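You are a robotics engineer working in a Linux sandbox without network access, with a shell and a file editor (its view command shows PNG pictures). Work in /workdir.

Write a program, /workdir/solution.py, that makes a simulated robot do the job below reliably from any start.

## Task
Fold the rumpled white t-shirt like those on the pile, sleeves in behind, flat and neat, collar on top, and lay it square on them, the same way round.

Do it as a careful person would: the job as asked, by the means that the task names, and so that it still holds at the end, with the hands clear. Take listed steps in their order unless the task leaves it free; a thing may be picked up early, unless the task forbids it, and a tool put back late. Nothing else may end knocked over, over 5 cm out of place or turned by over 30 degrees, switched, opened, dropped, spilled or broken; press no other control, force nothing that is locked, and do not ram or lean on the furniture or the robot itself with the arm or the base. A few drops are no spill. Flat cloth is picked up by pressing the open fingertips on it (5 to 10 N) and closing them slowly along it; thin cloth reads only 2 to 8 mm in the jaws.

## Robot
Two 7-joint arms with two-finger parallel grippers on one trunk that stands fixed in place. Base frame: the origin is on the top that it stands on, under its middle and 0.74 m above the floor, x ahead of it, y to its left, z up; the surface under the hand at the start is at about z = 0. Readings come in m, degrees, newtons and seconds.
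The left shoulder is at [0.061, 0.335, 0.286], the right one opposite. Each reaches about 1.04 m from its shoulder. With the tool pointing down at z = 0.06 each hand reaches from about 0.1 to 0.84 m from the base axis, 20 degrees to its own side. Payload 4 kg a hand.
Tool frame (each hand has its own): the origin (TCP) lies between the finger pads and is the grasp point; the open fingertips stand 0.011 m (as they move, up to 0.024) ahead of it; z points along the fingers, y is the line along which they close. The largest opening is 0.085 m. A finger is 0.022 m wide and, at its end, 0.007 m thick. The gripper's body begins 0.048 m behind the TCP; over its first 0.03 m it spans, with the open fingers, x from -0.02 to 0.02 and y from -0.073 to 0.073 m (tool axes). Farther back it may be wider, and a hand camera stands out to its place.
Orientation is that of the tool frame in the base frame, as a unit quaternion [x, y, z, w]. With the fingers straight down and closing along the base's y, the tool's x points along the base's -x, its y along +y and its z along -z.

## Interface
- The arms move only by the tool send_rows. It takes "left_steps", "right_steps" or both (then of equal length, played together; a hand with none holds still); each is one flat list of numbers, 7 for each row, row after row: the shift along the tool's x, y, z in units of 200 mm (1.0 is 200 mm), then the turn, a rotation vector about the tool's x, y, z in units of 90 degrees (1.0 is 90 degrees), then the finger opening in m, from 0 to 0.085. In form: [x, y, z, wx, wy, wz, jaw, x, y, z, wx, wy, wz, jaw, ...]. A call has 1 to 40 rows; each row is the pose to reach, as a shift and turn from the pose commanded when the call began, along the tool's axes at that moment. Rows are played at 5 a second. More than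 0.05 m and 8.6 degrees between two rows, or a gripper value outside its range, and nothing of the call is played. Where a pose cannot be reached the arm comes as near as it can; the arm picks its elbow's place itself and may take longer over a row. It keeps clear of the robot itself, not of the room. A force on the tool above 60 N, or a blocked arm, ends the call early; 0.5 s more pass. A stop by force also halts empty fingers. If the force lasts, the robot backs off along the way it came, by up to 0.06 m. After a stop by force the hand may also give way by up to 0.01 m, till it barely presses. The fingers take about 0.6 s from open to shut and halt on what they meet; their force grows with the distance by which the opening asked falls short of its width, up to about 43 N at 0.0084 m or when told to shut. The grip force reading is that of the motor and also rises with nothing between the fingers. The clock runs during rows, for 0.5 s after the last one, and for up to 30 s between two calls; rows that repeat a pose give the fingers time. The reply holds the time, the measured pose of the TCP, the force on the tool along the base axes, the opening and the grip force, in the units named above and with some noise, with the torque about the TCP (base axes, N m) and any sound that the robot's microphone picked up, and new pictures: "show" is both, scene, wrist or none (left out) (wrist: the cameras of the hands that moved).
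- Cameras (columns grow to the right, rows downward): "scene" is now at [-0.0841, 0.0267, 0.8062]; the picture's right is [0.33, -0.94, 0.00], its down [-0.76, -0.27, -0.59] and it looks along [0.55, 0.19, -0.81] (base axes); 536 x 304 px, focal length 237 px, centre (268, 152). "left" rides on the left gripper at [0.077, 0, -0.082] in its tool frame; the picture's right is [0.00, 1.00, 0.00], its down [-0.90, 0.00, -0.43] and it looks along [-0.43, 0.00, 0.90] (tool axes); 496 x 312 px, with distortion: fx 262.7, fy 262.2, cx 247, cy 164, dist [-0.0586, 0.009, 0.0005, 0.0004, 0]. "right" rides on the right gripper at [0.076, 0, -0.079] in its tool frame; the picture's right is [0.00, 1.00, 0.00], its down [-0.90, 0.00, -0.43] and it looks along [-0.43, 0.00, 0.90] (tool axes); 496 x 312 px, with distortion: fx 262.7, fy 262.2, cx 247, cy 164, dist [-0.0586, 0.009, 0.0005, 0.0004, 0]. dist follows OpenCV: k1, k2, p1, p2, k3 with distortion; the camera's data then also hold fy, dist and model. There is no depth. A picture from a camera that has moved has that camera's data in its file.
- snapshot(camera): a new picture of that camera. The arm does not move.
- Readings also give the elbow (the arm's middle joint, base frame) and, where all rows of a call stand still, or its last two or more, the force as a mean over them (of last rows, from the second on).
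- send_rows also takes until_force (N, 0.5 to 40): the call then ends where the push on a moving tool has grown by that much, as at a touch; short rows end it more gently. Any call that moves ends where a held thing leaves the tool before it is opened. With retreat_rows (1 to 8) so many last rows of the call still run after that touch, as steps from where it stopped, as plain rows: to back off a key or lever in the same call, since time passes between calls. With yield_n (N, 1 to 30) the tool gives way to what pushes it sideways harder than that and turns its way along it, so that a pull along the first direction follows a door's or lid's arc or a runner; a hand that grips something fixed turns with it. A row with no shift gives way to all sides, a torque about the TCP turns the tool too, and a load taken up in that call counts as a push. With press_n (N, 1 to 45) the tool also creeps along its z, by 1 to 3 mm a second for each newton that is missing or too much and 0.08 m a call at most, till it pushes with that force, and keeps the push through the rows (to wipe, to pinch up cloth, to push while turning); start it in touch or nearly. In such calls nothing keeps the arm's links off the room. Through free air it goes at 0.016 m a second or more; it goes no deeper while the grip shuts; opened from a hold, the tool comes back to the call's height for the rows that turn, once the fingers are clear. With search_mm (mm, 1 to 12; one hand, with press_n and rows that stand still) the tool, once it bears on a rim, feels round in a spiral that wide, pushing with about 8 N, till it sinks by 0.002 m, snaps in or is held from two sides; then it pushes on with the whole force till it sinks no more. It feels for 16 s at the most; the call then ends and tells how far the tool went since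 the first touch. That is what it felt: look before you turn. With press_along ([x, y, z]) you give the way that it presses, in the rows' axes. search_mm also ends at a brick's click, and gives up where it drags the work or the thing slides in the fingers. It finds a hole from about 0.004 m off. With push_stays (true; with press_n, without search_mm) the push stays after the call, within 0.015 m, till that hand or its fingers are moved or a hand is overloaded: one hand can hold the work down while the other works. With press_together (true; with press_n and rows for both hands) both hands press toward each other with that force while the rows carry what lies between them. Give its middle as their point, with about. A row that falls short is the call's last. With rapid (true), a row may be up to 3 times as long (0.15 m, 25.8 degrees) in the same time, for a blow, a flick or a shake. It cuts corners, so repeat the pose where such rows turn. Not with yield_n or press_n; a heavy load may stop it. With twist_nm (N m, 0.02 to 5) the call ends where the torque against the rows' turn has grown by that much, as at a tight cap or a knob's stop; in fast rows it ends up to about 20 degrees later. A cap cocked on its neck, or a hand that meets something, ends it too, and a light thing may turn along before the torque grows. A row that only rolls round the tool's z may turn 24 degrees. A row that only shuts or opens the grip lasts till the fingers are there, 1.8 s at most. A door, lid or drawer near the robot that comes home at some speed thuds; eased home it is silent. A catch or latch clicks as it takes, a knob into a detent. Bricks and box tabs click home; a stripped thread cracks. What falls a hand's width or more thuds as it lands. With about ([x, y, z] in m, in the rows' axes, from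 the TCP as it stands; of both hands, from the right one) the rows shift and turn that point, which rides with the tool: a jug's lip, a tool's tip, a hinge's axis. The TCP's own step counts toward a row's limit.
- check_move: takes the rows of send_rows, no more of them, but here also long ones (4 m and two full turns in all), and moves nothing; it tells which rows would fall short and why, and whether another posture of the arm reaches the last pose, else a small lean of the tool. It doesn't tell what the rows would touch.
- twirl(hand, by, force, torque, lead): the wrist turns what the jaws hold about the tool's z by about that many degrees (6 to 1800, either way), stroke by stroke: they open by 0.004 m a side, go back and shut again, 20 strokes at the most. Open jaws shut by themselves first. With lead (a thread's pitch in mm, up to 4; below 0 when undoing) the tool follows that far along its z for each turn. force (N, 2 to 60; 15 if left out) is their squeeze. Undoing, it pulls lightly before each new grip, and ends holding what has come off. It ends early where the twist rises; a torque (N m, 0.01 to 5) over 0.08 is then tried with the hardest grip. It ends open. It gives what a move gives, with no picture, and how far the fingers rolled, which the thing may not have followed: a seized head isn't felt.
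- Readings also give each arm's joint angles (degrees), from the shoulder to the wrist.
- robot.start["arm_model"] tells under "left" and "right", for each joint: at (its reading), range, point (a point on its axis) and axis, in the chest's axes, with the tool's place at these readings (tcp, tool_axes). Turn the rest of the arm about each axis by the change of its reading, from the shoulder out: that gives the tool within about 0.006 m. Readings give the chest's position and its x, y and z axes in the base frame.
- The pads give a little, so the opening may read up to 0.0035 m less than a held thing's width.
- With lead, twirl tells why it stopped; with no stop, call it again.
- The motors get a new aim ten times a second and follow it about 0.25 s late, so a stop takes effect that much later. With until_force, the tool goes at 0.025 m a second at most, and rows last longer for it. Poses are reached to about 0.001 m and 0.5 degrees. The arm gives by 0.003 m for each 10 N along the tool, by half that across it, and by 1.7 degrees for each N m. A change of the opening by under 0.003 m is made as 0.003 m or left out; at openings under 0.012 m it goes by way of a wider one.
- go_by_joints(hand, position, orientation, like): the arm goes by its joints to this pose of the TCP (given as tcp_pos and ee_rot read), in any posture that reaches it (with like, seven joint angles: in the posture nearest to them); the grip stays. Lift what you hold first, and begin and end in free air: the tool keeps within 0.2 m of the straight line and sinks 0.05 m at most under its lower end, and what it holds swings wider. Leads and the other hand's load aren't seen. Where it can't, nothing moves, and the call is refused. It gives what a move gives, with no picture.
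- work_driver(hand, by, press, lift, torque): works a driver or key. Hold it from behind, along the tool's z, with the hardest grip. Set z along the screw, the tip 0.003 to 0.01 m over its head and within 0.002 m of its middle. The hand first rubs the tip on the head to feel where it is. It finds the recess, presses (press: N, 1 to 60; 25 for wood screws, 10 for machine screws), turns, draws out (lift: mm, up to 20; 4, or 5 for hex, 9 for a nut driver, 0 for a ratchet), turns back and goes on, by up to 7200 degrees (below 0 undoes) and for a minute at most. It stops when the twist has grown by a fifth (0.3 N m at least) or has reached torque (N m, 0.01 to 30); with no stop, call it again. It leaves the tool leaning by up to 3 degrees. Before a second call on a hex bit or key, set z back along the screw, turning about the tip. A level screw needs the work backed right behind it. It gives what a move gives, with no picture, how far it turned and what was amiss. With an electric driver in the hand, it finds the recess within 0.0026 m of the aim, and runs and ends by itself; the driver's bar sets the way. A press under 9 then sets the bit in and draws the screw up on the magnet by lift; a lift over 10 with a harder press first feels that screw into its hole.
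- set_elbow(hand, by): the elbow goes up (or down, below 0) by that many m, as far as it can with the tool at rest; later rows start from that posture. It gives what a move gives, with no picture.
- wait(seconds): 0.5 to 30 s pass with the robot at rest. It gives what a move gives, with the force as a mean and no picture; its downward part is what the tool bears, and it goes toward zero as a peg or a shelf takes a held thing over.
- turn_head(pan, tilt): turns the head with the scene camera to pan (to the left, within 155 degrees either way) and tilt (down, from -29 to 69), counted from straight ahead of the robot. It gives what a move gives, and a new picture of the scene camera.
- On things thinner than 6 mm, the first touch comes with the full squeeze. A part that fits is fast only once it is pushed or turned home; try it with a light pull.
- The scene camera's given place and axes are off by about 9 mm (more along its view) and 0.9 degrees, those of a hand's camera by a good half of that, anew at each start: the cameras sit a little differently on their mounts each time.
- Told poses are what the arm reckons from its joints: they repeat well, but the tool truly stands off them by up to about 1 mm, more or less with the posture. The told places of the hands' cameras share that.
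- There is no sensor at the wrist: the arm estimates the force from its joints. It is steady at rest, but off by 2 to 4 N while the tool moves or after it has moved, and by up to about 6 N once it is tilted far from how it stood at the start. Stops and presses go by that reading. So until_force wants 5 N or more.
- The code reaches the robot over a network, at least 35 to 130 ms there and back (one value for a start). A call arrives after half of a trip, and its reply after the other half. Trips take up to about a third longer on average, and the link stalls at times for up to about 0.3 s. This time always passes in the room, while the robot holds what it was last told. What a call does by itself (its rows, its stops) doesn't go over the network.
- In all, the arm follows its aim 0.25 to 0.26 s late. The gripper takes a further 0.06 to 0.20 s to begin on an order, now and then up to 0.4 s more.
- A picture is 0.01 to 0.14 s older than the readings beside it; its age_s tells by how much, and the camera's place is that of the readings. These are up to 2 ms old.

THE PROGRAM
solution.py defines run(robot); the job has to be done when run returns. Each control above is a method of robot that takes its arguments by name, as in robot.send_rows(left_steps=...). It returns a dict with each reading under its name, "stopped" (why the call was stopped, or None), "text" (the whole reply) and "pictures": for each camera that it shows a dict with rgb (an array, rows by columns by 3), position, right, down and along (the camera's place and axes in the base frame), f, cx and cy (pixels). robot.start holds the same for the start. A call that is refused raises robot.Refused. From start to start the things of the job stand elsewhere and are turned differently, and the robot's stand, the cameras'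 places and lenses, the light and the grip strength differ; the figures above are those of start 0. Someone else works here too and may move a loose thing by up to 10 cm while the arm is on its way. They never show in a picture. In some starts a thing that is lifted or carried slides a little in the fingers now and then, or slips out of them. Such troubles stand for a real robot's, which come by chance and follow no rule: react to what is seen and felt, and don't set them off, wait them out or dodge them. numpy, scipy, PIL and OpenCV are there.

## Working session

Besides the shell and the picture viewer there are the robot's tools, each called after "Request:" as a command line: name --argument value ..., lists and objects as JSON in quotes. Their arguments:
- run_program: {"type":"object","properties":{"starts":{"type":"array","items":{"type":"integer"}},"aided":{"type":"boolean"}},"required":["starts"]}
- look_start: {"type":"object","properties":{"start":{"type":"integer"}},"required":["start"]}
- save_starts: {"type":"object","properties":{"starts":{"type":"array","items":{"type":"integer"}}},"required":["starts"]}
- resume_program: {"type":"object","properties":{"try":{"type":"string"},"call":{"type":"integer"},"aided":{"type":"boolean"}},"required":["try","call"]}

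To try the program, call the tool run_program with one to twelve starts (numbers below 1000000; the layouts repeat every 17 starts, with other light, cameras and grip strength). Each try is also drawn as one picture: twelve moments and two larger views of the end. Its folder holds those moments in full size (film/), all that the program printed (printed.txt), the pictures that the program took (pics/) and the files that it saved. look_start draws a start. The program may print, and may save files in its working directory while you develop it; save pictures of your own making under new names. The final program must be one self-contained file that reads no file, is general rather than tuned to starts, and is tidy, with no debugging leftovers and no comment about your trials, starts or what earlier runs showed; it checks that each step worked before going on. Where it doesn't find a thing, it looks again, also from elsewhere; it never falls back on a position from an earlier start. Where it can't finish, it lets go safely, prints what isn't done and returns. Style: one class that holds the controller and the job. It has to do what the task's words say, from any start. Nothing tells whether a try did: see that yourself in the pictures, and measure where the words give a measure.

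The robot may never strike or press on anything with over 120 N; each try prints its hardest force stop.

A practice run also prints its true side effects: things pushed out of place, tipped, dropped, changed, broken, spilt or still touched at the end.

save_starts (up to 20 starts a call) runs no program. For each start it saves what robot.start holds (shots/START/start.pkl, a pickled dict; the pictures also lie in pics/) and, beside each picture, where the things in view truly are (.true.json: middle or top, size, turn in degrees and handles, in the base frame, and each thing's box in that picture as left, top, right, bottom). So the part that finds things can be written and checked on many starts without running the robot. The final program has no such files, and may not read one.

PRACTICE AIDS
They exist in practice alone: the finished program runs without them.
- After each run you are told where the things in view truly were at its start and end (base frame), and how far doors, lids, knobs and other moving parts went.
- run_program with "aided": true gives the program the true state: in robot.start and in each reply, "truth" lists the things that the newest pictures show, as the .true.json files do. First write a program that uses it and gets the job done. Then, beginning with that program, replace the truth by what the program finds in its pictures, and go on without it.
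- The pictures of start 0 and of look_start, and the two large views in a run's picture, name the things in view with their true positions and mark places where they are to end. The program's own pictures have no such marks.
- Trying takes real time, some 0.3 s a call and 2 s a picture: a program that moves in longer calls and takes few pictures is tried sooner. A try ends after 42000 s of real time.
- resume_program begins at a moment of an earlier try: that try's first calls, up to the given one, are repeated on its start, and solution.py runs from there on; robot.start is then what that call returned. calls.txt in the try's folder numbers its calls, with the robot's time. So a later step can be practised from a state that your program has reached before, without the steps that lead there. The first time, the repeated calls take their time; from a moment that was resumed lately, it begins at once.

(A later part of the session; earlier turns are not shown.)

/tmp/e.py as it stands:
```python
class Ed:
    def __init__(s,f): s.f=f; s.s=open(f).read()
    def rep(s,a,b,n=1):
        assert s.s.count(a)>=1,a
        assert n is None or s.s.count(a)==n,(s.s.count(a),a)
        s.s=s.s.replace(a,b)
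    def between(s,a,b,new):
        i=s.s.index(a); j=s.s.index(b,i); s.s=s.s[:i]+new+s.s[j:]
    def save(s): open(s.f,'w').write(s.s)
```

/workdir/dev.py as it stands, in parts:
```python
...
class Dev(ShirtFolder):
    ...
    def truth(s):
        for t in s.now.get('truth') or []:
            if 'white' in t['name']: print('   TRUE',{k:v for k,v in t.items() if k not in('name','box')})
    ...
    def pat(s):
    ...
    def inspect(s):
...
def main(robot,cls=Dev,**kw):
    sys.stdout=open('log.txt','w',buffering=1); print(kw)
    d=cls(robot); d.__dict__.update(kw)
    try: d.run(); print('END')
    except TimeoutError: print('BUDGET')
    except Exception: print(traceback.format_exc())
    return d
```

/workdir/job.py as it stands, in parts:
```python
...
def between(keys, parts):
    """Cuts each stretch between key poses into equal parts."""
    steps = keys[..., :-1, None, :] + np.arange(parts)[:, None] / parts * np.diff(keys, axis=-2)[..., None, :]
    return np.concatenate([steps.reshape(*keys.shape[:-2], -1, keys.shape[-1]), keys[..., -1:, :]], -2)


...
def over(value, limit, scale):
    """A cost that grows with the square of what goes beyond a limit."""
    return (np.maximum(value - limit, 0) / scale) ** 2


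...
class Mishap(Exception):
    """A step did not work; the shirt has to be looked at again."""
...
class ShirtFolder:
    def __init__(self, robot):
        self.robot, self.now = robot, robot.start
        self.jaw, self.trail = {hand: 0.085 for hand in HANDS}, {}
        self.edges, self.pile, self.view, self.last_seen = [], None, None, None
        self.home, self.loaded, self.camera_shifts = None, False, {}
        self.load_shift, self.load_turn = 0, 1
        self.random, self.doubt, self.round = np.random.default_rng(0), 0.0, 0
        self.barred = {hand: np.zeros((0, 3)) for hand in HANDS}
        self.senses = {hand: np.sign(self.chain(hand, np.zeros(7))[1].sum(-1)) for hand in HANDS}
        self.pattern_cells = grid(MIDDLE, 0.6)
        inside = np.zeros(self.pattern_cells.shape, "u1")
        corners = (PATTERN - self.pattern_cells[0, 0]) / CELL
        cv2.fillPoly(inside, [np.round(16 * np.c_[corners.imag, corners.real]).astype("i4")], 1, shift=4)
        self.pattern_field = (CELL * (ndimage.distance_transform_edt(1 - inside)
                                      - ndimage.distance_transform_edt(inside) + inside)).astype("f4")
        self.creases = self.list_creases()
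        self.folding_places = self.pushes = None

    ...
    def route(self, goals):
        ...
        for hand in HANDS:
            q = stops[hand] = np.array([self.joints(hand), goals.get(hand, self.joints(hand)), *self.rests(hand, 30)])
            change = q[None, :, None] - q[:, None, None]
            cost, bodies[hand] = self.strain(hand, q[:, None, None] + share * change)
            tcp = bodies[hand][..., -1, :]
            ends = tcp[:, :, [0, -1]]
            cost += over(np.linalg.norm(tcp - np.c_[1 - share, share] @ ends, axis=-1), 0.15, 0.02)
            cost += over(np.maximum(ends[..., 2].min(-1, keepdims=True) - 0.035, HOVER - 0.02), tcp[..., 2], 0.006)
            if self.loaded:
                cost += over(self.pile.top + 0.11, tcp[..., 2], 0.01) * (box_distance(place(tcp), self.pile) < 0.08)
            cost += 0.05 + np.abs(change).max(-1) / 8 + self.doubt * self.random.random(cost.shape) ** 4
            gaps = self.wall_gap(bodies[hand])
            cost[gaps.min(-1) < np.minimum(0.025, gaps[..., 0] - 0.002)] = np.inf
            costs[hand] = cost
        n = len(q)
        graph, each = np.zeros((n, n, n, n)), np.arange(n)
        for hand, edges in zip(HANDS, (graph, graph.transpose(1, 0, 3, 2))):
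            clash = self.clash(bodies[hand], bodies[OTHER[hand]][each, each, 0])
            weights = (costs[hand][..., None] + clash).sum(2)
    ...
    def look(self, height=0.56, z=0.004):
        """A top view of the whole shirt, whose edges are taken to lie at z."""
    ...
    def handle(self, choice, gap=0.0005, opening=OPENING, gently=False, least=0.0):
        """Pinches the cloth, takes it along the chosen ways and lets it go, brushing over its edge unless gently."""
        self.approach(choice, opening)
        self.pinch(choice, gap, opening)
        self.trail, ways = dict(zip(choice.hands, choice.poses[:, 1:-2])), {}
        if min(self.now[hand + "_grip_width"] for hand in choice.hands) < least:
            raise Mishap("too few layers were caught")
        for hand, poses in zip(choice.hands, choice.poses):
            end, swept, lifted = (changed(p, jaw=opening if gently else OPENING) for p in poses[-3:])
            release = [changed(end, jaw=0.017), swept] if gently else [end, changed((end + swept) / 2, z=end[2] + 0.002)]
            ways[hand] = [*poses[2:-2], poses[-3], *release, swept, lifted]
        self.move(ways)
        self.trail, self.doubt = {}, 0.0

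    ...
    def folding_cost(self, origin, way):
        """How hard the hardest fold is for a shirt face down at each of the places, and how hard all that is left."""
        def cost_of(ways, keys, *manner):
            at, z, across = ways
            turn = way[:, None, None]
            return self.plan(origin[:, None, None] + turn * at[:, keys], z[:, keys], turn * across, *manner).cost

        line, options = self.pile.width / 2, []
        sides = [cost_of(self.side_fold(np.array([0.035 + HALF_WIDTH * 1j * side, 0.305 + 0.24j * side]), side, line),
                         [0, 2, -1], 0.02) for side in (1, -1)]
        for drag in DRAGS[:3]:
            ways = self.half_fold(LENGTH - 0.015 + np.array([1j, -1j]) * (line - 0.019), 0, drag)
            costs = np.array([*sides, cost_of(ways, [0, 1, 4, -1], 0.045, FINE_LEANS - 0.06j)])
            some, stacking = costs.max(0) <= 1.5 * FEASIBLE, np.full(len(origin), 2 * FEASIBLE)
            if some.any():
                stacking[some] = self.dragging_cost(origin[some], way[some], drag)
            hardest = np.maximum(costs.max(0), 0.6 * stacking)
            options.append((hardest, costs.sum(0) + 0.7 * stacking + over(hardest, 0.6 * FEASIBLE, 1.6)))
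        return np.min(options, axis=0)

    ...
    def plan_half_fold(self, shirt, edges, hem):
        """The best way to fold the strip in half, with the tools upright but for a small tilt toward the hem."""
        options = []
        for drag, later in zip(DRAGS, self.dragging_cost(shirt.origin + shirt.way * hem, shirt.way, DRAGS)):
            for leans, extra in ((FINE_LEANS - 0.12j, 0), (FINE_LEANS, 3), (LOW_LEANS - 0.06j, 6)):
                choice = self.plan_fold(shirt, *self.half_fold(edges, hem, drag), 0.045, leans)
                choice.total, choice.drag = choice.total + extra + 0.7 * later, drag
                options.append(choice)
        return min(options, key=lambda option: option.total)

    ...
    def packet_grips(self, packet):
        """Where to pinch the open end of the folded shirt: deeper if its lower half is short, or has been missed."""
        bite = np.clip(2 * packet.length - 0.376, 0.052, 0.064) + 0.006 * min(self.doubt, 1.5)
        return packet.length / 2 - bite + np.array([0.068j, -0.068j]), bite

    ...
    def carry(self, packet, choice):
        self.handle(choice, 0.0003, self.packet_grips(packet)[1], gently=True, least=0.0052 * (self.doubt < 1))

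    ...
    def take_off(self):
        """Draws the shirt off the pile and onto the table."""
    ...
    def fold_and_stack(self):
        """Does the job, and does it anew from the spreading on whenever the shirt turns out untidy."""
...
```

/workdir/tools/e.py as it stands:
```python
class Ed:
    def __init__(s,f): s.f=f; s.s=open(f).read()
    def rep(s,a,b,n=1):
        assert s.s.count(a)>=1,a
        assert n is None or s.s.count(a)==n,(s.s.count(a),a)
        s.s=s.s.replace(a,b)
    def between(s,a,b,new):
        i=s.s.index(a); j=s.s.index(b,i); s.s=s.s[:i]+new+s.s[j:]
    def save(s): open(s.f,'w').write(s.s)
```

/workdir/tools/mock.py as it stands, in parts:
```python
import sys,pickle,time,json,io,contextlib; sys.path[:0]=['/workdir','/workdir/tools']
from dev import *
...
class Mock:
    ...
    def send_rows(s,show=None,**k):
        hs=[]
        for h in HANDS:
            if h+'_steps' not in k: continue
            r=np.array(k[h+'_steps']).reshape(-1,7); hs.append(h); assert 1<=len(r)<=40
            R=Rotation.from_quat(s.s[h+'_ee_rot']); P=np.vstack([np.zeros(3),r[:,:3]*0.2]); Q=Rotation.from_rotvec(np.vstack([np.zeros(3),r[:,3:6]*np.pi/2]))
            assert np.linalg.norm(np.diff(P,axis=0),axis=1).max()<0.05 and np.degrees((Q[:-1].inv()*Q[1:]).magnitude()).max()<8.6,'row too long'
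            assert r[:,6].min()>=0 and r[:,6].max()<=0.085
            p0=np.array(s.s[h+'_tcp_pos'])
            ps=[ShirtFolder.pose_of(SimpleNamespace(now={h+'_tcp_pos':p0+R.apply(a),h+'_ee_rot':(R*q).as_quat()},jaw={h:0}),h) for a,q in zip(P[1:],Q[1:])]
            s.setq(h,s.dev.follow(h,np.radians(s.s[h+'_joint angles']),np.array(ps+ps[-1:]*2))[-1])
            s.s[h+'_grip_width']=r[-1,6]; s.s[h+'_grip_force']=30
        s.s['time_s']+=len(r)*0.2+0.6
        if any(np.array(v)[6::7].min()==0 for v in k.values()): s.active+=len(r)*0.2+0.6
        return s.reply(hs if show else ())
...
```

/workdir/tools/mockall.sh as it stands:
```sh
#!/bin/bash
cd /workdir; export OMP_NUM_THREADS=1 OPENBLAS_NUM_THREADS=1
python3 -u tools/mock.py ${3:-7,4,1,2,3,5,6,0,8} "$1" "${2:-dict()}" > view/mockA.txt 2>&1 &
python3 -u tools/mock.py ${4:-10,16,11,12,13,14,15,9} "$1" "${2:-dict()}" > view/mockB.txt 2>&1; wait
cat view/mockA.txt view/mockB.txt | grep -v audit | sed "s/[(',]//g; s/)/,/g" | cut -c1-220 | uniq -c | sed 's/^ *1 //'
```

```bash
cd /workdir && cat > /tmp/ed.py <<'EOF'
import sys; sys.path.insert(0,'/workdir/tools')
from e import Ed
e=Ed('job.py')
e.rep("self.load_shift, self.load_turn = 0, 1\n        self.random","self.load_shift, self.load_turn, self.misses = 0, 1, 0\n        self.random")
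e.rep("0.052, 0.064) + 0.006 * min(self.doubt, 1.5)","0.052, 0.064) + 0.007 * self.misses")
e.rep("least=0.0052 * (self.doubt < 1))","least=0.0052 * (self.misses < 2))")
e.rep('''            raise Mishap("too few layers''','''            self.misses += 1
            raise Mishap("too few layers''')
e.rep('''            try:
                if self.loaded:
                    self.take_off()''','''            self.misses = 0
            try:
                if self.loaded:
                    self.take_off()''')
e.save()
e=Ed('tools/mock.py'); e.rep("s.s[h+'_grip_width']=r[-1,6];","s.s[h+'_grip_width']=max(r[-1,6],0.007);"); e.save()
EOF
python3 /tmp/ed.py; grep -E "^(HANDLE|DRAG|packet|SLID|PUSH|flat|   audit)" view/mock5D1.txt | tail -22 | cut -c1-230
```

```text
   audit ['approach', 'handle', 'carry']: left 0.0@0 right 0.7@0 clash 3.6@0 of 1
   audit ['go', 'pinch', 'handle']: left 0.0@0 right 3.5@12 clash 9.6@4 of 16
   audit ['let_go', 'recovering', 'stack']: left 0.0@0 right 2.8@0 clash 9.2@1 of 2
   audit ['let_go', 'recovering', 'stack']: left 0.0@0 right 2.6@0 clash 12.1@1 of 3
   audit ['let_go', 'recovering', 'stack']: left 0.0@0 right 2.6@0 clash 9.4@1 of 3
   audit ['travel', 'shoot_from', 'watch']: left 0.0@0 right 0.2@0 clash 9.2@0 of 25
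packet 0.218x0.187 fill 1.00 (0.261,-0.136) 140
HANDLE carry cost 11.6 total 11.9 {'right': ['(0.181,-0.154)', 12, '(0.602,-0.401)', 77, 9], 'left': ['(0.271,-0.047)', 21, '(0.508,-0.281)', 77, 21]}
   audit ['travel', 'approach', 'handle']: left 0.0@0 right 0.9@0 clash 3.6@24 of 25
   audit ['approach', 'handle', 'carry']: left 0.0@0 right 0.9@0 clash 3.6@0 of 1
   audit ['go', 'pinch', 'handle']: left 0.0@0 right 3.7@13 clash 9.5@4 of 17
   audit ['let_go', 'recovering', 'stack']: left 0.0@0 right 2.9@0 clash 9.2@1 of 2
   audit ['let_go', 'recovering', 'stack']: left 0.0@0 right 2.8@0 clash 12.1@1 of 3
   audit ['let_go', 'recovering', 'stack']: left 0.0@0 right 2.8@0 clash 9.3@1 of 3
   audit ['travel', 'shoot_from', 'watch']: left 0.0@0 right 0.2@0 clash 9.2@0 of 25
packet 0.218x0.187 fill 1.00 (0.261,-0.136) 140
HANDLE carry cost 9.5 total 11.8 {'right': ['(0.185,-0.156)', 14, '(0.605,-0.399)', 77, 9], 'left': ['(0.278,-0.045)', 33, '(0.512,-0.278)', 77, 20]}
   audit ['go', 'pinch', 'handle']: left 0.0@0 right 1.2@12 clash 5.0@5 of 16
   audit ['handle', 'carry', 'stack']: left 0.0@31 right 1.2@0 clash 5.7@2 of 32
SLIDE (0.600,-0.309) -> (0.649,-0.372) loaded True
PUSH ['left'] cost 1.6 [('(0.516,-0.201)', 24), ('(0.582,-0.286)', 24)]
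SLID None (0.649,-0.372) -142
```

```bash
cd /workdir && grep -E "^(HANDLE|DRAG|packet|SLID|PUSH|flat|sides|laid)" view/mock5D1.txt | head -22 | cut -c1-230
```

```text
flat m0.31 e11.5 shainf (0.642,-0.210) -146
HANDLE draw_out cost 0.3 total -2.1 {'right': ['(0.406,-0.215)', 0, '(0.133,0.048)', 92, 0]}
HANDLE open_up cost 0.2 total 0.3 {'left': ['(0.138,0.044)', 0, '(0.091,-0.114)', -8, 0], 'right': ['(0.494,-0.157)', 0, '(0.416,-0.364)', -8, 0]}
flat m0.74 e5.4 shainf (0.294,-0.394) 90
laid by shoulders drag 0.13 cost 2.7 best folding place cost 9.82
HANDLE lay_face_down cost 2.7 total 23.7 {'left': ['(0.175,-0.035)', 10, '(0.293,-0.316)', 37, 10], 'right': ['(0.421,-0.036)', 0, '(0.494,-0.161)', 37, 0]}
flat m1.00 e1.0 ple0.0 cor0.0 end0.0 pla0.2 (0.176,0.045) -53
laid by hem drag 0.065 cost 5.1 best folding place cost 9.82
HANDLE lay_face_down cost 5.1 total 19.4 {'right': ['(0.306,0.105)', 10, '(0.249,0.055)', 14, 9], 'left': ['(0.092,-0.060)', 10, '(0.080,-0.166)', 14, 9]}
flat m1.00 e1.0 ple0.0 cor0.0 end0.0 pla0.3 (0.140,-0.035) -40
HANDLE fold_sides cost 0.0 total 0.0 {'left': ['(0.246,0.043)', 0, '(0.200,-0.012)', 0, 0], 'right': ['(0.507,-0.072)', 0, '(0.373,-0.253)', 0, 0]}
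sides 0.091 1.000 m0.99 0 (0.000,0.001) (0.141,-0.035)
HANDLE fold_sides cost 1.4 total 1.4 {'left': ['(0.081,-0.154)', 0, '(0.129,-0.096)', 0, 0], 'right': ['(0.247,-0.396)', 21, '(0.397,-0.224)', 0, 0]}
sides 0.091 0.093 m0.99 0 (-0.000,-0.000) (0.140,-0.035)
HANDLE fold_in_half cost 3.9 total 14.9 {'right': ['(0.381,-0.331)', 6, '(0.165,-0.150)', 0, 13], 'left': ['(0.477,-0.216)', 9, '(0.265,-0.031)', 0, 13]}
DRAG 0.05
packet 0.218x0.187 fill 1.00 (0.261,-0.136) 140
SLIDE (0.649,-0.372) -> (0.600,-0.309) loaded False
PUSH ['right'] cost 0.0 [('(0.733,-0.480)', 0), ('(0.666,-0.395)', 0)]
SLID None (0.600,-0.309) -142
packet 0.218x0.187 fill 1.00 (0.261,-0.136) 140
HANDLE carry cost 11.6 total 12.6 {'right': ['(0.177,-0.152)', 12, '(0.599,-0.404)', 77, 10], 'left': ['(0.268,-0.044)', 21, '(0.505,-0.283)', 77, 21]}
```

```bash
cd /workdir && cat > /tmp/ed.py <<'EOF'
import sys; sys.path.insert(0,'/workdir/tools')
from e import Ed
e=Ed('job.py')
e.rep("hardest = np.maximum(costs.max(0), 0.6 * stacking)","hardest = np.maximum(costs.max(0), 0.75 * stacking)")
e.rep("costs.sum(0) + 0.7 * stacking + over(hardest","costs.sum(0) + stacking + over(hardest")
e.rep("choice.total + extra + 0.7 * later, drag","choice.total + extra + later, drag")
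e.save()
EOF
python3 /tmp/ed.py; timeout 570 tools/mockall.sh "[('D',1)]" "dict(fault=0)" 5,7,4,6,14 12,10,16,8,1 | cut -c1-200; for k in 5 7 4 6 14 12 10 16 8 1; do echo $k $(grep -h "^DRAG" view/mock${k}D1.txt) $(grep "^flat m1" view/mock${k}D1.txt | cut -d' ' -f7-); done
```

```text
costs [_out 0.3, n_up 0.2, down 2.7, down 5.1, ides 0.0, ides 1.4, half 3.9, PUSH 0.0, arry 11.6, PUSH 1.6,]
== 5 D 1 cpu 74 sim 346 active 75 carries 8 max 11.7
costs [_out 0.5, n_up 3.2, down 4.5, ides 3.1, ides 0.9, half 6.2, PUSH 0.1, PUSH 0.0, arry 3.5, PUSH 4.8, PUSH 1.6,]
== 7 D 1 cpu 67 sim 380 active 67 carries 7 max 10.9
costs [_out 1.8, n_up 3.9, down 9.7, down 1.4, ides 1.7, ides 4.7, half 2.6, arry 2.7,]
== 4 D 1 cpu 78 sim 268 active 77 carries 8 max 5.7
costs [_out 0.5, n_up 2.5, down 4.2, ides 3.1, ides 0.8, half 6.3, PUSH 0.0, arry 3.3, PUSH 1.6,]
== 6 D 1 cpu 62 sim 366 active 67 carries 7 max 9.6
costs [_out 0.6, n_up 0.2, down 5.0, down 6.3, ides 1.2, ides 1.7, half 2.3, PUSH 0.0, PUSH 0.0, arry 1.8, PUSH 2.0,]
== 14 D 1 cpu 62 sim 359 active 82 carries 8 max 6.0
costs [_out 0.2, n_up 0.1, down 11.7, down 3.9, ides 2.7, ides 3.2, half 1.2, arry 2.9,]
== 12 D 1 cpu 74 sim 285 active 79 carries 8 max 9.0
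costs [_out 1.8, n_up 10.4, down 8.7, down 4.9, ides 2.3, ides 3.7, half 1.5, arry 3.1,]
== 10 D 1 cpu 68 sim 262 active 77 carries 8 max 7.7
costs [_out 0.4, n_up 2.6, down 8.9, down 2.4, ides 1.7, ides 4.7, half 2.4, arry 2.7,]
== 16 D 1 cpu 78 sim 259 active 76 carries 8 max 6.3
costs [_out 0.3, n_up 0.6, down 8.3, down 2.3, ides 1.9, ides 4.4, half 1.3, arry 2.2,]
== 8 D 1 cpu 67 sim 279 active 76 carries 8 max 12.5
costs [_out 0.1, n_up 0.4, down 1.6, down 3.2, ides 0.0, ides 0.0, half 3.5, PUSH 2.9, PUSH 0.4, arry 1.8, PUSH 1.6,]
== 1 D 1 cpu 68 sim 364 active 79 carries 8 max 4.6
5 DRAG 0.05 pla0.3 (0.176,0.045) -53 pla0.5 (0.140,-0.035) -40
7 DRAG 0.0 pla0.4 (0.444,0.232) -145
4 DRAG 0.05 pla0.3 (0.171,-0.247) 58 pla0.3 (0.169,-0.255) 60
6 DRAG 0.0 pla0.5 (0.444,0.232) -145
14 DRAG 0.05 pla0.2 (0.523,0.245) -142 pla0.1 (0.481,-0.012) 110
12 DRAG 0.05 pla0.2 (0.167,-0.275) 37 pla0.2 (0.186,-0.298) 45
10 DRAG 0.05 pla0.5 (0.156,-0.247) 58 pla0.6 (0.166,-0.268) 58
16 DRAG 0.05 pla0.3 (0.156,-0.247) 58 pla0.3 (0.169,-0.254) 60
8 DRAG 0.1 pla0.1 (0.136,-0.218) 45 pla0.2 (0.164,-0.257) 55
1 DRAG 0.05 pla0.3 (0.513,0.184) -140 pla0.1 (0.524,-0.080) 143
```

```bash
cd /workdir && cat > /tmp/ed.py <<'EOF'
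import sys; sys.path.insert(0,'/workdir/tools')
from e import Ed
e=Ed('dev.py')
e.between("    def pat(s):","    def look(s,*a):",'''    def run(s):
        super().run(); print('FINISHED'); s.truth()
        while s.loaded and not s.dry:
            s.inspect()
            if not s.offing or time.time()-s.t0>s.real_budget-3000: break
            print('not good enough: again'); s.fold_and_stack(); print('FINISHED'); s.truth()
''')
e.save()
EOF
python3 /tmp/ed.py; cp job.py old_job8.py; cat > solution.py <<'EOF'
import sys,os
sys.path.insert(0,'/workdir')
def run(robot):
    import dev
    dev.main(robot,real_budget=9600,offing=True)
EOF
timeout 300 tools/mockall.sh "[('D',1)]" "dict(fault=1)" 3 13 | cut -c1-250
```

```text
costs [_out 0.1, n_up 0.3, down 1.5, down 1.1, ides 0.0, ides 0.0, half 1.3, PUSH 6.5, arry 1.9, _out 0.2, PUSH 0.0, _out 0.1, n_up 0.1, down 1.5, down 1.1, ides 0.0, ides 0.0, half 1.3, PUSH 6.5, arry 1.9, PUSH 1.6,]
== 3 D 1 cpu 186 sim 737 active 163 carries 17 max 2.7
   not good enough: mock
costs [_out 0.5, n_up 0.6, down 10.1, down 8.3, ides 0.5, ides 0.1, half 2.5, PUSH 0.0, PUSH 0.0, arry 1.6, _out 0.6, PUSH 0.0, PUSH 0.0, _out 0.1, n_up 2.0, down 1.1, down 8.2, ides 0.5, ides 0.1, half 2.5, PUSH 0.0, PU
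== 13 D 1 cpu 171 sim 793 active 169 carries 17 max 11.5
   not good enough: mock
```

Request:
run_program --starts '[412,416,418,424,413,420,414,415,411,409,422,421]' --aided true

```text
start 412: the program ran to its end; ended at 1654 s after 485 calls; force stops 0; side effects: none; picture: runs/022_start412/film.png
truly, at the start (base frame, m): white printed t-shirt middle [0.169, -0.139, 0.024], its own corners (two of the hem, then the upper outer ends) [[0.191, -0.161, 0.001], [0.19, -0.136, 0.001], [0.124, -0.11, 0.001], [0.246, -0.11, 0.007]], the middle of its top edge [0.118, -0.171, 0.01], 23% lying open; folded t-shirt middle [0.466, -0.284, 0.031], turned 139.0 degrees; folded t-shirt middle [0.462, -0.297, 0.01], turned 137.0 degrees
truly, at the end (base frame, m): white printed t-shirt middle [0.496, -0.28, 0.056], its own corners (two of the hem, then the upper outer ends) [[0.447, -0.372, 0.053], [0.399, -0.316, 0.06], [0.44, -0.208, 0.052], [0.539, -0.318, 0.05]], the middle of its top edge [0.425, -0.35, 0.058], 25% lying open; folded t-shirt middle [0.491, -0.278, 0.031], turned 140.0 degrees; folded t-shirt middle [0.474, -0.286, 0.01], turned 141.0 degrees

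start 416: the program ran to its end; ended at 1899 s after 584 calls; force stops 0; side effects: none; picture: runs/022_start416/film.png
truly, at the start (base frame, m): white printed t-shirt middle [0.269, -0.186, 0.024], its own corners (two of the hem, then the upper outer ends) [[0.297, -0.199, 0.001], [0.287, -0.176, 0.001], [0.216, -0.174, 0.001], [0.332, -0.133, 0.007]], the middle of its top edge [0.232, -0.234, 0.01], 23% lying open; folded t-shirt middle [0.58, -0.279, 0.031], turned 131.0 degrees; folded t-shirt middle [0.572, -0.285, 0.01], turned 128.0 degrees
truly, at the end (base frame, m): white printed t-shirt middle [0.366, -0.044, 0.006], its own corners (two of the hem, then the upper outer ends) [[0.345, -0.3, 0.012], [0.202, -0.065, 0.001], [0.306, 0.202, 0.001], [0.577, -0.138, 0.015]], the middle of its top edge [0.35, -0.025, 0.007], 70% lying open; folded t-shirt middle [0.576, -0.273, 0.031], turned 126.0 degrees; folded t-shirt middle [0.588, -0.289, 0.01], turned 129.0 degrees

start 418: the program ran to its end; ended at 1344 s after 401 calls; force stops 0; side effects: none; picture: runs/022_start418/film.png
truly, at the start (base frame, m): white printed t-shirt middle [0.176, -0.136, 0.024], its own corners (two of the hem, then the upper outer ends) [[0.203, -0.151, 0.001], [0.195, -0.127, 0.001], [0.125, -0.118, 0.001], [0.244, -0.089, 0.007]], the middle of its top edge [0.134, -0.179, 0.01], 23% lying open; folded t-shirt middle [0.482, -0.257, 0.031], turned 132.0 degrees; folded t-shirt middle [0.475, -0.264, 0.01], turned 129.0 degrees
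truly, at the end (base frame, m): white printed t-shirt middle [0.489, -0.25, 0.056], its own corners (two of the hem, then the upper outer ends) [[0.437, -0.343, 0.069], [0.398, -0.288, 0.057], [0.442, -0.217, 0.051], [0.47, -0.239, 0.07]], the middle of its top edge [0.412, -0.309, 0.058], 25% lying open; folded t-shirt middle [0.482, -0.257, 0.031], turned 130.0 degrees; folded t-shirt middle [0.475, -0.264, 0.01], turned 129.0 degrees

start 424: the program ran to its end; ended at 1507 s after 443 calls; force stops 0; side effects: none; picture: runs/022_start424/film.png
truly, at the start (base frame, m): white printed t-shirt middle [0.207, -0.087, 0.024], its own corners (two of the hem, then the upper outer ends) [[0.23, -0.108, 0.001], [0.228, -0.083, 0.001], [0.161, -0.059, 0.001], [0.284, -0.056, 0.007]], the middle of its top edge [0.157, -0.121, 0.01], 23% lying open; folded t-shirt middle [0.523, -0.25, 0.031], turned 144.0 degrees; folded t-shirt middle [0.523, -0.266, 0.01], turned 141.0 degrees
truly, at the end (base frame, m): white printed t-shirt middle [0.534, -0.248, 0.054], its own corners (two of the hem, then the upper outer ends) [[0.489, -0.335, 0.05], [0.449, -0.297, 0.05], [0.486, -0.174, 0.065], [0.51, -0.261, 0.047]], the middle of its top edge [0.458, -0.321, 0.045], 26% lying open; folded t-shirt middle [0.523, -0.254, 0.031], turned 140.0 degrees; folded t-shirt middle [0.523, -0.267, 0.01], turned 141.0 degrees

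start 413: the program ran to its end; ended at 1796 s after 555 calls; force stops 1, the hardest at 60 N; side effects: kid pile was pushed out of place; kid pile was pushed out of place; kid tee is still touched; picture: runs/022_start413/film.png
truly, at the start (base frame, m): white printed t-shirt middle [0.338, -0.287, 0.024], its own corners (two of the hem, then the upper outer ends) [[0.366, -0.3, 0.001], [0.356, -0.277, 0.001], [0.285, -0.274, 0.001], [0.402, -0.235, 0.007]], the middle of its top edge [0.3, -0.334, 0.01], 23% lying open; folded t-shirt middle [0.649, -0.372, 0.031], turned 128.0 degrees; folded t-shirt middle [0.64, -0.377, 0.01], turned 126.0 degrees
truly, at the end (base frame, m): white printed t-shirt middle [0.339, -0.081, 0.246], its own corners (two of the hem, then the upper outer ends) [[0.287, -0.232, 0.027], [0.437, 0.015, 0.024], [0.439, 0.111, 0.321], [0.193, -0.227, 0.335]], the middle of its top edge [0.322, -0.057, 0.397], 15% lying open

start 420: the program ran to its end; ended at 1106 s after 488 calls; force stops 2, the hardest at 60 N; side effects: kid pile was pushed out of place; kid pile was pushed out of place; kid pile is still touched; picture: runs/022_start420/film.png
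truly, at the start (base frame, m): white printed t-shirt middle [0.334, -0.287, 0.024], its own corners (two of the hem, then the upper outer ends) [[0.357, -0.306, 0.001], [0.354, -0.281, 0.001], [0.286, -0.26, 0.001], [0.409, -0.252, 0.007]], the middle of its top edge [0.284, -0.322, 0.01], 23% lying open
truly, at the end (base frame, m): white printed t-shirt middle [0.351, -0.194, 0.014], its own corners (two of the hem, then the upper outer ends) [[0.379, -0.291, 0.019], [0.307, -0.298, 0.012], [0.321, -0.205, 0.005], [0.368, -0.195, 0.013]], the middle of its top edge [0.348, -0.251, 0.035], 25% lying open; folded t-shirt middle [0.644, -0.271, 0.01], turned 148.0 degrees; folded t-shirt middle [0.583, -0.297, 0.031], turned 149.0 degrees

start 414: the program ran to its end; ended at 1853 s after 617 calls; force stops 0; side effects: none; picture: runs/022_start414/film.png
truly, at the start (base frame, m): white printed t-shirt middle [0.28, 0.376, 0.024], its own corners (two of the hem, then the upper outer ends) [[0.299, 0.4, 0.001], [0.274, 0.396, 0.001], [0.255, 0.328, 0.001], [0.244, 0.45, 0.007]], the middle of its top edge [0.317, 0.328, 0.01], 23% lying open; folded t-shirt middle [0.456, 0.645, 0.031], turned -135.0 degrees; folded t-shirt middle [0.465, 0.64, 0.01], turned -138.0 degrees
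truly, at the end (base frame, m): white printed t-shirt middle [0.44, 0.644, 0.055], its own corners (two of the hem, then the upper outer ends) [[0.531, 0.596, 0.05], [0.5, 0.562, 0.054], [0.39, 0.602, 0.053], [0.468, 0.711, 0.05]], the middle of its top edge [0.516, 0.58, 0.053], 25% lying open; folded t-shirt middle [0.445, 0.64, 0.031], turned -130.0 degrees; folded t-shirt middle [0.455, 0.637, 0.01], turned -131.0 degrees

start 415: the program ran to its end; ended at 2053 s after 636 calls; force stops 0; side effects: none; picture: runs/022_start415/film.png
truly, at the start (base frame, m): white printed t-shirt middle [0.337, 0.493, 0.024], its own corners (two of the hem, then the upper outer ends) [[0.355, 0.517, 0.001], [0.33, 0.513, 0.001], [0.313, 0.444, 0.001], [0.299, 0.566, 0.007]], the middle of its top edge [0.375, 0.446, 0.01], 23% lying open; folded t-shirt middle [0.466, 0.739, 0.031], turned -134.0 degrees; folded t-shirt middle [0.476, 0.734, 0.01], turned -137.0 degrees
truly, at the end (base frame, m): white printed t-shirt middle [0.394, 0.055, 0.009], its own corners (two of the hem, then the upper outer ends) [[0.268, 0.135, 0.009], [0.312, -0.158, 0.022], [0.192, 0.077, 0.006], [0.627, 0.16, 0.001]], the middle of its top edge [0.423, 0.194, 0.003], 53% lying open

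start 411: the program ran to its end; ended at 1137 s after 433 calls; force stops 0; side effects: none; picture: runs/022_start411/film.png
truly, at the start (base frame, m): white printed t-shirt middle [0.239, -0.056, 0.024], its own corners (two of the hem, then the upper outer ends) [[0.227, -0.027, 0.001], [0.218, -0.051, 0.001], [0.269, -0.101, 0.001], [0.156, -0.052, 0.007]], the middle of its top edge [0.299, -0.046, 0.01], 23% lying open; folded t-shirt middle [0.247, 0.229, 0.031], turned -89.0 degrees; folded t-shirt middle [0.257, 0.233, 0.01], turned -92.0 degrees
truly, at the end (base frame, m): white printed t-shirt middle [0.235, 0.233, 0.056], its own corners (two of the hem, then the upper outer ends) [[0.329, 0.253, 0.057], [0.331, 0.2, 0.05], [0.236, 0.156, 0.05], [0.232, 0.32, 0.044]], the middle of its top edge [0.336, 0.225, 0.049], 24% lying open; folded t-shirt middle [0.241, 0.23, 0.031], turned -90.0 degrees; folded t-shirt middle [0.246, 0.228, 0.01], turned -92.0 degrees

start 409: the program ran to its end; ended at 1330 s after 429 calls; force stops 0; side effects: none; picture: runs/022_start409/film.png
truly, at the start (base frame, m): white printed t-shirt middle [0.186, 0.13, 0.024], its own corners (two of the hem, then the upper outer ends) [[0.21, 0.149, 0.001], [0.185, 0.151, 0.001], [0.151, 0.089, 0.001], [0.167, 0.21, 0.007]], the middle of its top edge [0.211, 0.075, 0.01], 23% lying open; folded t-shirt middle [0.323, 0.424, 0.031], turned -129.0 degrees; folded t-shirt middle [0.337, 0.421, 0.01], turned -132.0 degrees
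truly, at the end (base frame, m): white printed t-shirt middle [0.312, 0.428, 0.055], its own corners (two of the hem, then the upper outer ends) [[0.394, 0.383, 0.053], [0.363, 0.34, 0.051], [0.292, 0.37, 0.05], [0.338, 0.468, 0.05]], the middle of its top edge [0.384, 0.358, 0.047], 26% lying open; folded t-shirt middle [0.318, 0.422, 0.031], turned -126.0 degrees; folded t-shirt middle [0.324, 0.421, 0.01], turned -127.0 degrees

start 422: the program ran to its end; ended at 1965 s after 592 calls; force stops 0; side effects: none; picture: runs/022_start422/film.png
truly, at the start (base frame, m): white printed t-shirt middle [0.326, 0.342, 0.024], its own corners (two of the hem, then the upper outer ends) [[0.347, 0.364, 0.001], [0.322, 0.362, 0.001], [0.298, 0.295, 0.001], [0.296, 0.418, 0.007]], the middle of its top edge [0.359, 0.291, 0.01], 24% lying open; folded t-shirt middle [0.561, 0.576, 0.031], turned -139.0 degrees; folded t-shirt middle [0.568, 0.569, 0.01], turned -141.0 degrees
truly, at the end (base frame, m): white printed t-shirt middle [0.413, 0.139, 0.008], its own corners (two of the hem, then the upper outer ends) [[0.344, 0.381, 0.003], [0.228, 0.12, 0.002], [0.4, -0.1, 0.009], [0.627, 0.218, 0.01]], the middle of its top edge [0.505, 0.06, 0.002], 74% lying open

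start 421: the program ran to its end; ended at 1524 s after 524 calls; force stops 0; side effects: none; picture: runs/022_start421/film.png
truly, at the start (base frame, m): white printed t-shirt middle [0.378, 0.344, 0.024], its own corners (two of the hem, then the upper outer ends) [[0.395, 0.37, 0.001], [0.371, 0.364, 0.001], [0.358, 0.294, 0.001], [0.335, 0.415, 0.007]], the middle of its top edge [0.42, 0.3, 0.01], 23% lying open; folded t-shirt middle [0.493, 0.684, 0.031], turned -134.0 degrees; folded t-shirt middle [0.502, 0.679, 0.01], turned -137.0 degrees
truly, at the end (base frame, m): white printed t-shirt middle [0.479, 0.684, 0.055], its own corners (two of the hem, then the upper outer ends) [[0.554, 0.641, 0.052], [0.535, 0.616, 0.05], [0.478, 0.623, 0.051], [0.508, 0.701, 0.055]], the middle of its top edge [0.54, 0.609, 0.044], 25% lying open; folded t-shirt middle [0.486, 0.681, 0.031], turned -131.0 degrees; folded t-shirt middle [0.492, 0.677, 0.01], turned -131.0 degrees
```

```bash
cd /workdir; python3 tools/summ2.py 022 | cut -c1-420
```

```text
022_start409 D <STOP=stopped in row 15 (left hand): the held thing> <!! stopped in row 15 (left hand): the held thing left the to> <a move ended early: stopped in row 15 (left ha> D D O L () L () S [- 089] S [086 089] H 203x184 P{} p p 201x183 P{siz0.82} bite C C{ple1.34 bul0.83 cor1.01 ove1.10} ##(pleats)##
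     D p D D O D D O L (cor1.4 end2.5) L (ple0.8) L () S [- 086] S [092 086] H 212x184 P{} p 212x184 P{} bite C C{} p C{} <FINISHED> <END>
022_start411 D D O D O L (cor0.6) L (end0.6) S [- 090] S [080 090] H 199x173 P{siz0.95} p 199x173 P{siz0.96} bite C C{cor0.87 ove1.39} ##(overhang)##
     D p D D O L () L () S [- 089] S [084 089] H 210x175 P{} p p p 210x175 P{} bite C <too few layers were caught> 204x178 P{} bite C C{} p <STOP=stopped in row 3 (left hand): the held thing > <!! stopped in row 3 (left hand): the held thing left the too> <a move ended early: stopped in row 3 (left han> <REFUSED send_rows 0.0851 is not a number from 0 to 0.085 [] > <REFUSED send_rows 0.0851 is not a number from 0 to 
     <REFUSED send_rows 0.0851 is not a number from 0 to 0.085 [] > <a move was refused: 0.0851 is not a number fro> <REFUSED send_rows 0.0851 is not a number from 0 to 0.085 [] > <REFUSED send_rows 0.0851 is not a number from 0 to 0.085 [] > <a move was refused: 0.0851 is not a number fro> <REFUSED send_rows 0.0851 is not a number from 0 to 0.085 [] > <REFUSED send_rows 0.0851 is not a number from 0 to 0.085 [] > <a
022_start412 D D O L9.0 <CHECK right hand would fall short: row 27 (row 27: joint 4, > <the arms would fall short> L9.0 <CHECK right hand would fall short: row 27 (row 27: joint 4, > <the arms would fall short> L9.0 <CHECK right hand would fall short: row 27 (row 27: joint 4, > <the arms would fall short> D O D O L L10.6 (ple2.3 cor2.9) L () S [- 091] S [092 091] H 213x190 P{cor0.86} p 213x189 P{cor0.86} bite C C{ove
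     D D O8.1 <CHECK left hand would fall short: row 14, 15 (row 14: the ar> <the arms would fall short> O8.3 <CHECK left hand would fall short: row 15, 16, 17, 18, 19, 20> <the arms would fall short> O10.4 <CHECK left hand would fall short: row 13, 14, 15, 16, 17, 18> <the arms would fall short> D O L8.9 L () S [- 094] S [081 094] H 197x184 P{siz1.09} ##(size)##
     D O D O L9.1 () S [- 090] S [091 090] H 205x183 P{} bite C C{cor0.86 ove0.98} <FINISHED> <END>
022_start413 D O L (cor0.6) S [- 098] S [- 096] S [076 096] H 210x178 P{} bite C C{bul0.94} <FINISHED> ##again##
     D D O L (cor0.6 pla2.2) L (ple0.9 pla2.2) L (end0.6 pla2.2) L (end0.6 pla2.2) L (end0.6 pla2.2) L (end0.7 pla2.2) S <STOP=stopped in row 4 (right hand): the force on t> <a move ended early: stopped in row 4 (right ha> [- 239] S <STOP=stopped in row 11 (right hand): the held thin> <!! stopped in row 11 (right hand): the held thing left the t> <a move ended early: stopped in row 11 (right h> [- 222] S [- 091] S [0
     D D O <the cloth has moved> O L L (ple2.3 cor1.4 pla1.0) L (ple1.6 pla1.3) L (ple1.7 cor1.6 pla0.9) S [- 081] S <STOP=stopped in row 8 (right hand): the held thing> <!! stopped in row 8 (right hand): the held thing left the to> <a move ended early: stopped in row 8 (right ha> [- 081] S ##the shirt lost its shape##
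     D O L L <BUDGET>
022_start414 <the arms have no clear way there> D O L9.1 (pla1.9) L11.1 (pla1.6) L9.3 (ple1.0 pla1.3) S [- 093] S [088 093] S [082 093] H 215x186 P{} p p 215x186 P{} p 215x186 P{} bite C C{} p p C{} <FINISHED> ##again##
     D D O D O L L8.4 L8.5 D D O D O L8.2 (pla1.9) L9.4 (pla1.1) S [- 092] S [081 092] H 215x177 P{} p 216x178 P{} bite C C{} p C{} <FINISHED> <END>
022_start415 D O L9.1 (ple1.4 pla0.7) L9.6 <REFUSED go_by_joints it found no way there; nothing moved [0> <the left hand cannot get there: it found no wa> (ple1.2 pla0.7) L8.7 (ple1.5 pla1.1) L10.5 (pla0.6) S [090 -] S [090 089] H 219x184 P{} p p 219x184 P{} bite C C{} p p C{ove0.76} <FINISHED> ##again##
     D D D O D O D O L (cor0.9 pla1.3) L (pla1.1) L9.6 () S [- 088] S [080 088] H 210x186 P{ple1.88} ##(pleats)##
     D O D O L11.3 (ple2.0 end0.6) L9.5 () S [- 085] S [096 085] H 199x194 P{ple1.91 bul1.52 cor1.21 siz1.14} ##(pleats)##
     D D O <BUDGET>
022_start416 D D O L (ple1.8 cor1.6) L <CHECK left hand would fall short: row 12 (row 12: the arm wo> <the arms would fall short> (ple1.7 cor1.6) L <CHECK left hand would fall short: row 12 (row 12: the arm wo> <the arms would fall short> (ple1.8 cor2.1) L <CHECK left hand would fall short: row 12 (row 12: the arm wo> <the arms would fall short> (ple1.8 cor1.6) D O L8.4 (ple1.7 end1.6 pla0.8) L L9.3 () S [- 099] S [0
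     D D O D O L (cor1.1 end2.0) L <CHECK left hand would fall short: row 12 (row 12: the arm wo> <the arms would fall short> (cor1.1 end1.9) L <CHECK left hand would fall short: row 12 (row 12: the arm wo> <the arms would fall short> (cor1.3 end2.2) L <CHECK left hand would fall short: row 14 (row 14: the arm wo> <the arms would fall short> D O L (ple2.1) L () S [- 091] S [089 091] H 215x184 P{} bite C <too few laye
     D p D O D O <the cloth has moved> O <the cloth was not caught> O <BUDGET>
022_start418 D D O D O <CHECK left hand would fall short: row 13, 14, 15, 16, 17, 18> <the arms would fall short> O <CHECK left hand would fall short: row 13, 14, 15, 16, 17, 18> <the arms would fall short> O <CHECK left hand would fall short: row 13, 14, 15, 16, 17, 18> <the arms would fall short> D D O L8.7 (ple2.8 cor0.7 end1.1 pla1.0) L8.2 (ple1.2 cor0.9) L8.3 () S [- 100] S [081 100] H 205x192 P{siz0.92} bite C 
     D D D O D O L L9.6 L L8.2 <STOP=stopped in row 4 (right hand): the held thing> <!! stopped in row 4 (right hand): the held thing left the to> <a move ended early: stopped in row 4 (right ha> D O L () S [- 096] S [079 096] H 213x182 P{} bite C C{} <FINISHED> <END>
022_start420 D O L (cor1.5) L (pla1.0) S <STOP=stopped in row 4 (right hand): the held thing> <!! stopped in row 4 (right hand): the held thing left the to> <a move ended early: stopped in row 4 (right ha> [- 232] S <STOP=stopped in row 4 (right hand): the force on t> <a move ended early: stopped in row 4 (right ha> [- 230] S <a move ended early: out of reach> [- -] S [- 084] S [- 085] S [092 085] H 215x216 P{bul2.28
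     D O <STOP=stopped in row 26 (right hand): the force on > <a move ended early: stopped in row 26 (right h> <letting go here: a move ended early: out of reach> O L11.8 <an arm would come too near a wall> D O L (pla0.8) S [- 086] S [086 086] H 200x187 P{siz0.90} p <a move ended early: out of reach> <REFUSED send_rows 0.0859 is not a number from 0 to 0.085 [] > <REFUSED send_rows 0.0859 is not a number from 0 to 0.0
     <REFUSED send_rows 0.0859 is not a number from 0 to 0.085 [] > <a move was refused: 0.0859 is not a number fro> <REFUSED send_rows 0.0859 is not a number from 0 to 0.085 [] > <REFUSED send_rows 0.0859 is not a number from 0 to 0.085 [] > <a move was refused: 0.0859 is not a number fro> <REFUSED send_rows 0.0859 is not a number from 0 to 0.085 [] > <REFUSED send_rows 0.0859 is not a number from 0 to 0.085 [] > <a
022_start421 D D O L () S [- 081] S [098 081] H 210x193 P{ple1.03} ##(pleats)##
     D D O L8.1 (ple2.2) L (ple1.2) L () S [- 092] S [088 092] H 214x180 P{} p p 214x180 P{} bite C11.3 C{} p p C{} <FINISHED> ##again##
     D D O L (ple1.2) L () S [- 096] S [084 096] H 214x182 P{ple0.84 cor0.82} p p 214x182 P{ple0.94 cor0.78} bite C C{} p p C{} <FINISHED> <END>
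022_start422 D D O L (pla0.7) S [- 089] S [091 089] H 198x181 P{ple2.00 siz0.91} ##(pleats)##
     D O L (cor0.7) S [- 079] S [089 079] H 203x179 P{} p 203x179 P{} bite C C{cor0.77 ove0.77} p p C{ove0.80} <FINISHED> ##again##
     D D D O8.1 D D O L (ple2.4 end0.9 pla1.4) L (ple2.9 cor0.6) L (ple1.6 pla0.9) L (ple0.6) S [- 089] S [084 089] H 205x187 P{} bite C29.6 <the arms cannot do that there> 206x186 P{} bite C33.0 <the arms cannot do that there> 206x186 P{} bite C21.8 <the arms cannot do that there> 207x192 P{ple1.00} bite C19.9 <the arms cannot do that there> 206x196 P{ple4.09 mid0.80} ##(pleats)##
     D D D O D O D O L <BUDGET>
022_start424 D D O L8.7 (ple0.7) S [- 091] S [089 091] H 214x197 P{} bite C C{ove0.76} <FINISHED> ##again##
     D D O L L8.4 L8.2 (ple1.0) S [- 094] S [096 094] S [096 088] H 212x200 P{ple0.84 bul1.17 cor0.98} ##(bulges)##
     D O L8.9 (cor1.2) L8.7 () L () S [- 093] S [085 093] H 210x185 P{ple3.88 cor0.79} ##(pleats)##
     D D O L10.8 () L () S [- 099] S [074 099] H 215x190 P{ple0.81 bul0.76 cor0.86} bite C C{} <FINISHED> <END>
```

```bash
cd /workdir && python3 tools/loads.py 022 && python3 -c "
import cv2; print(cv2.imread('view/s.png').shape)"
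```

```text
(2340, 1620, 3)
```

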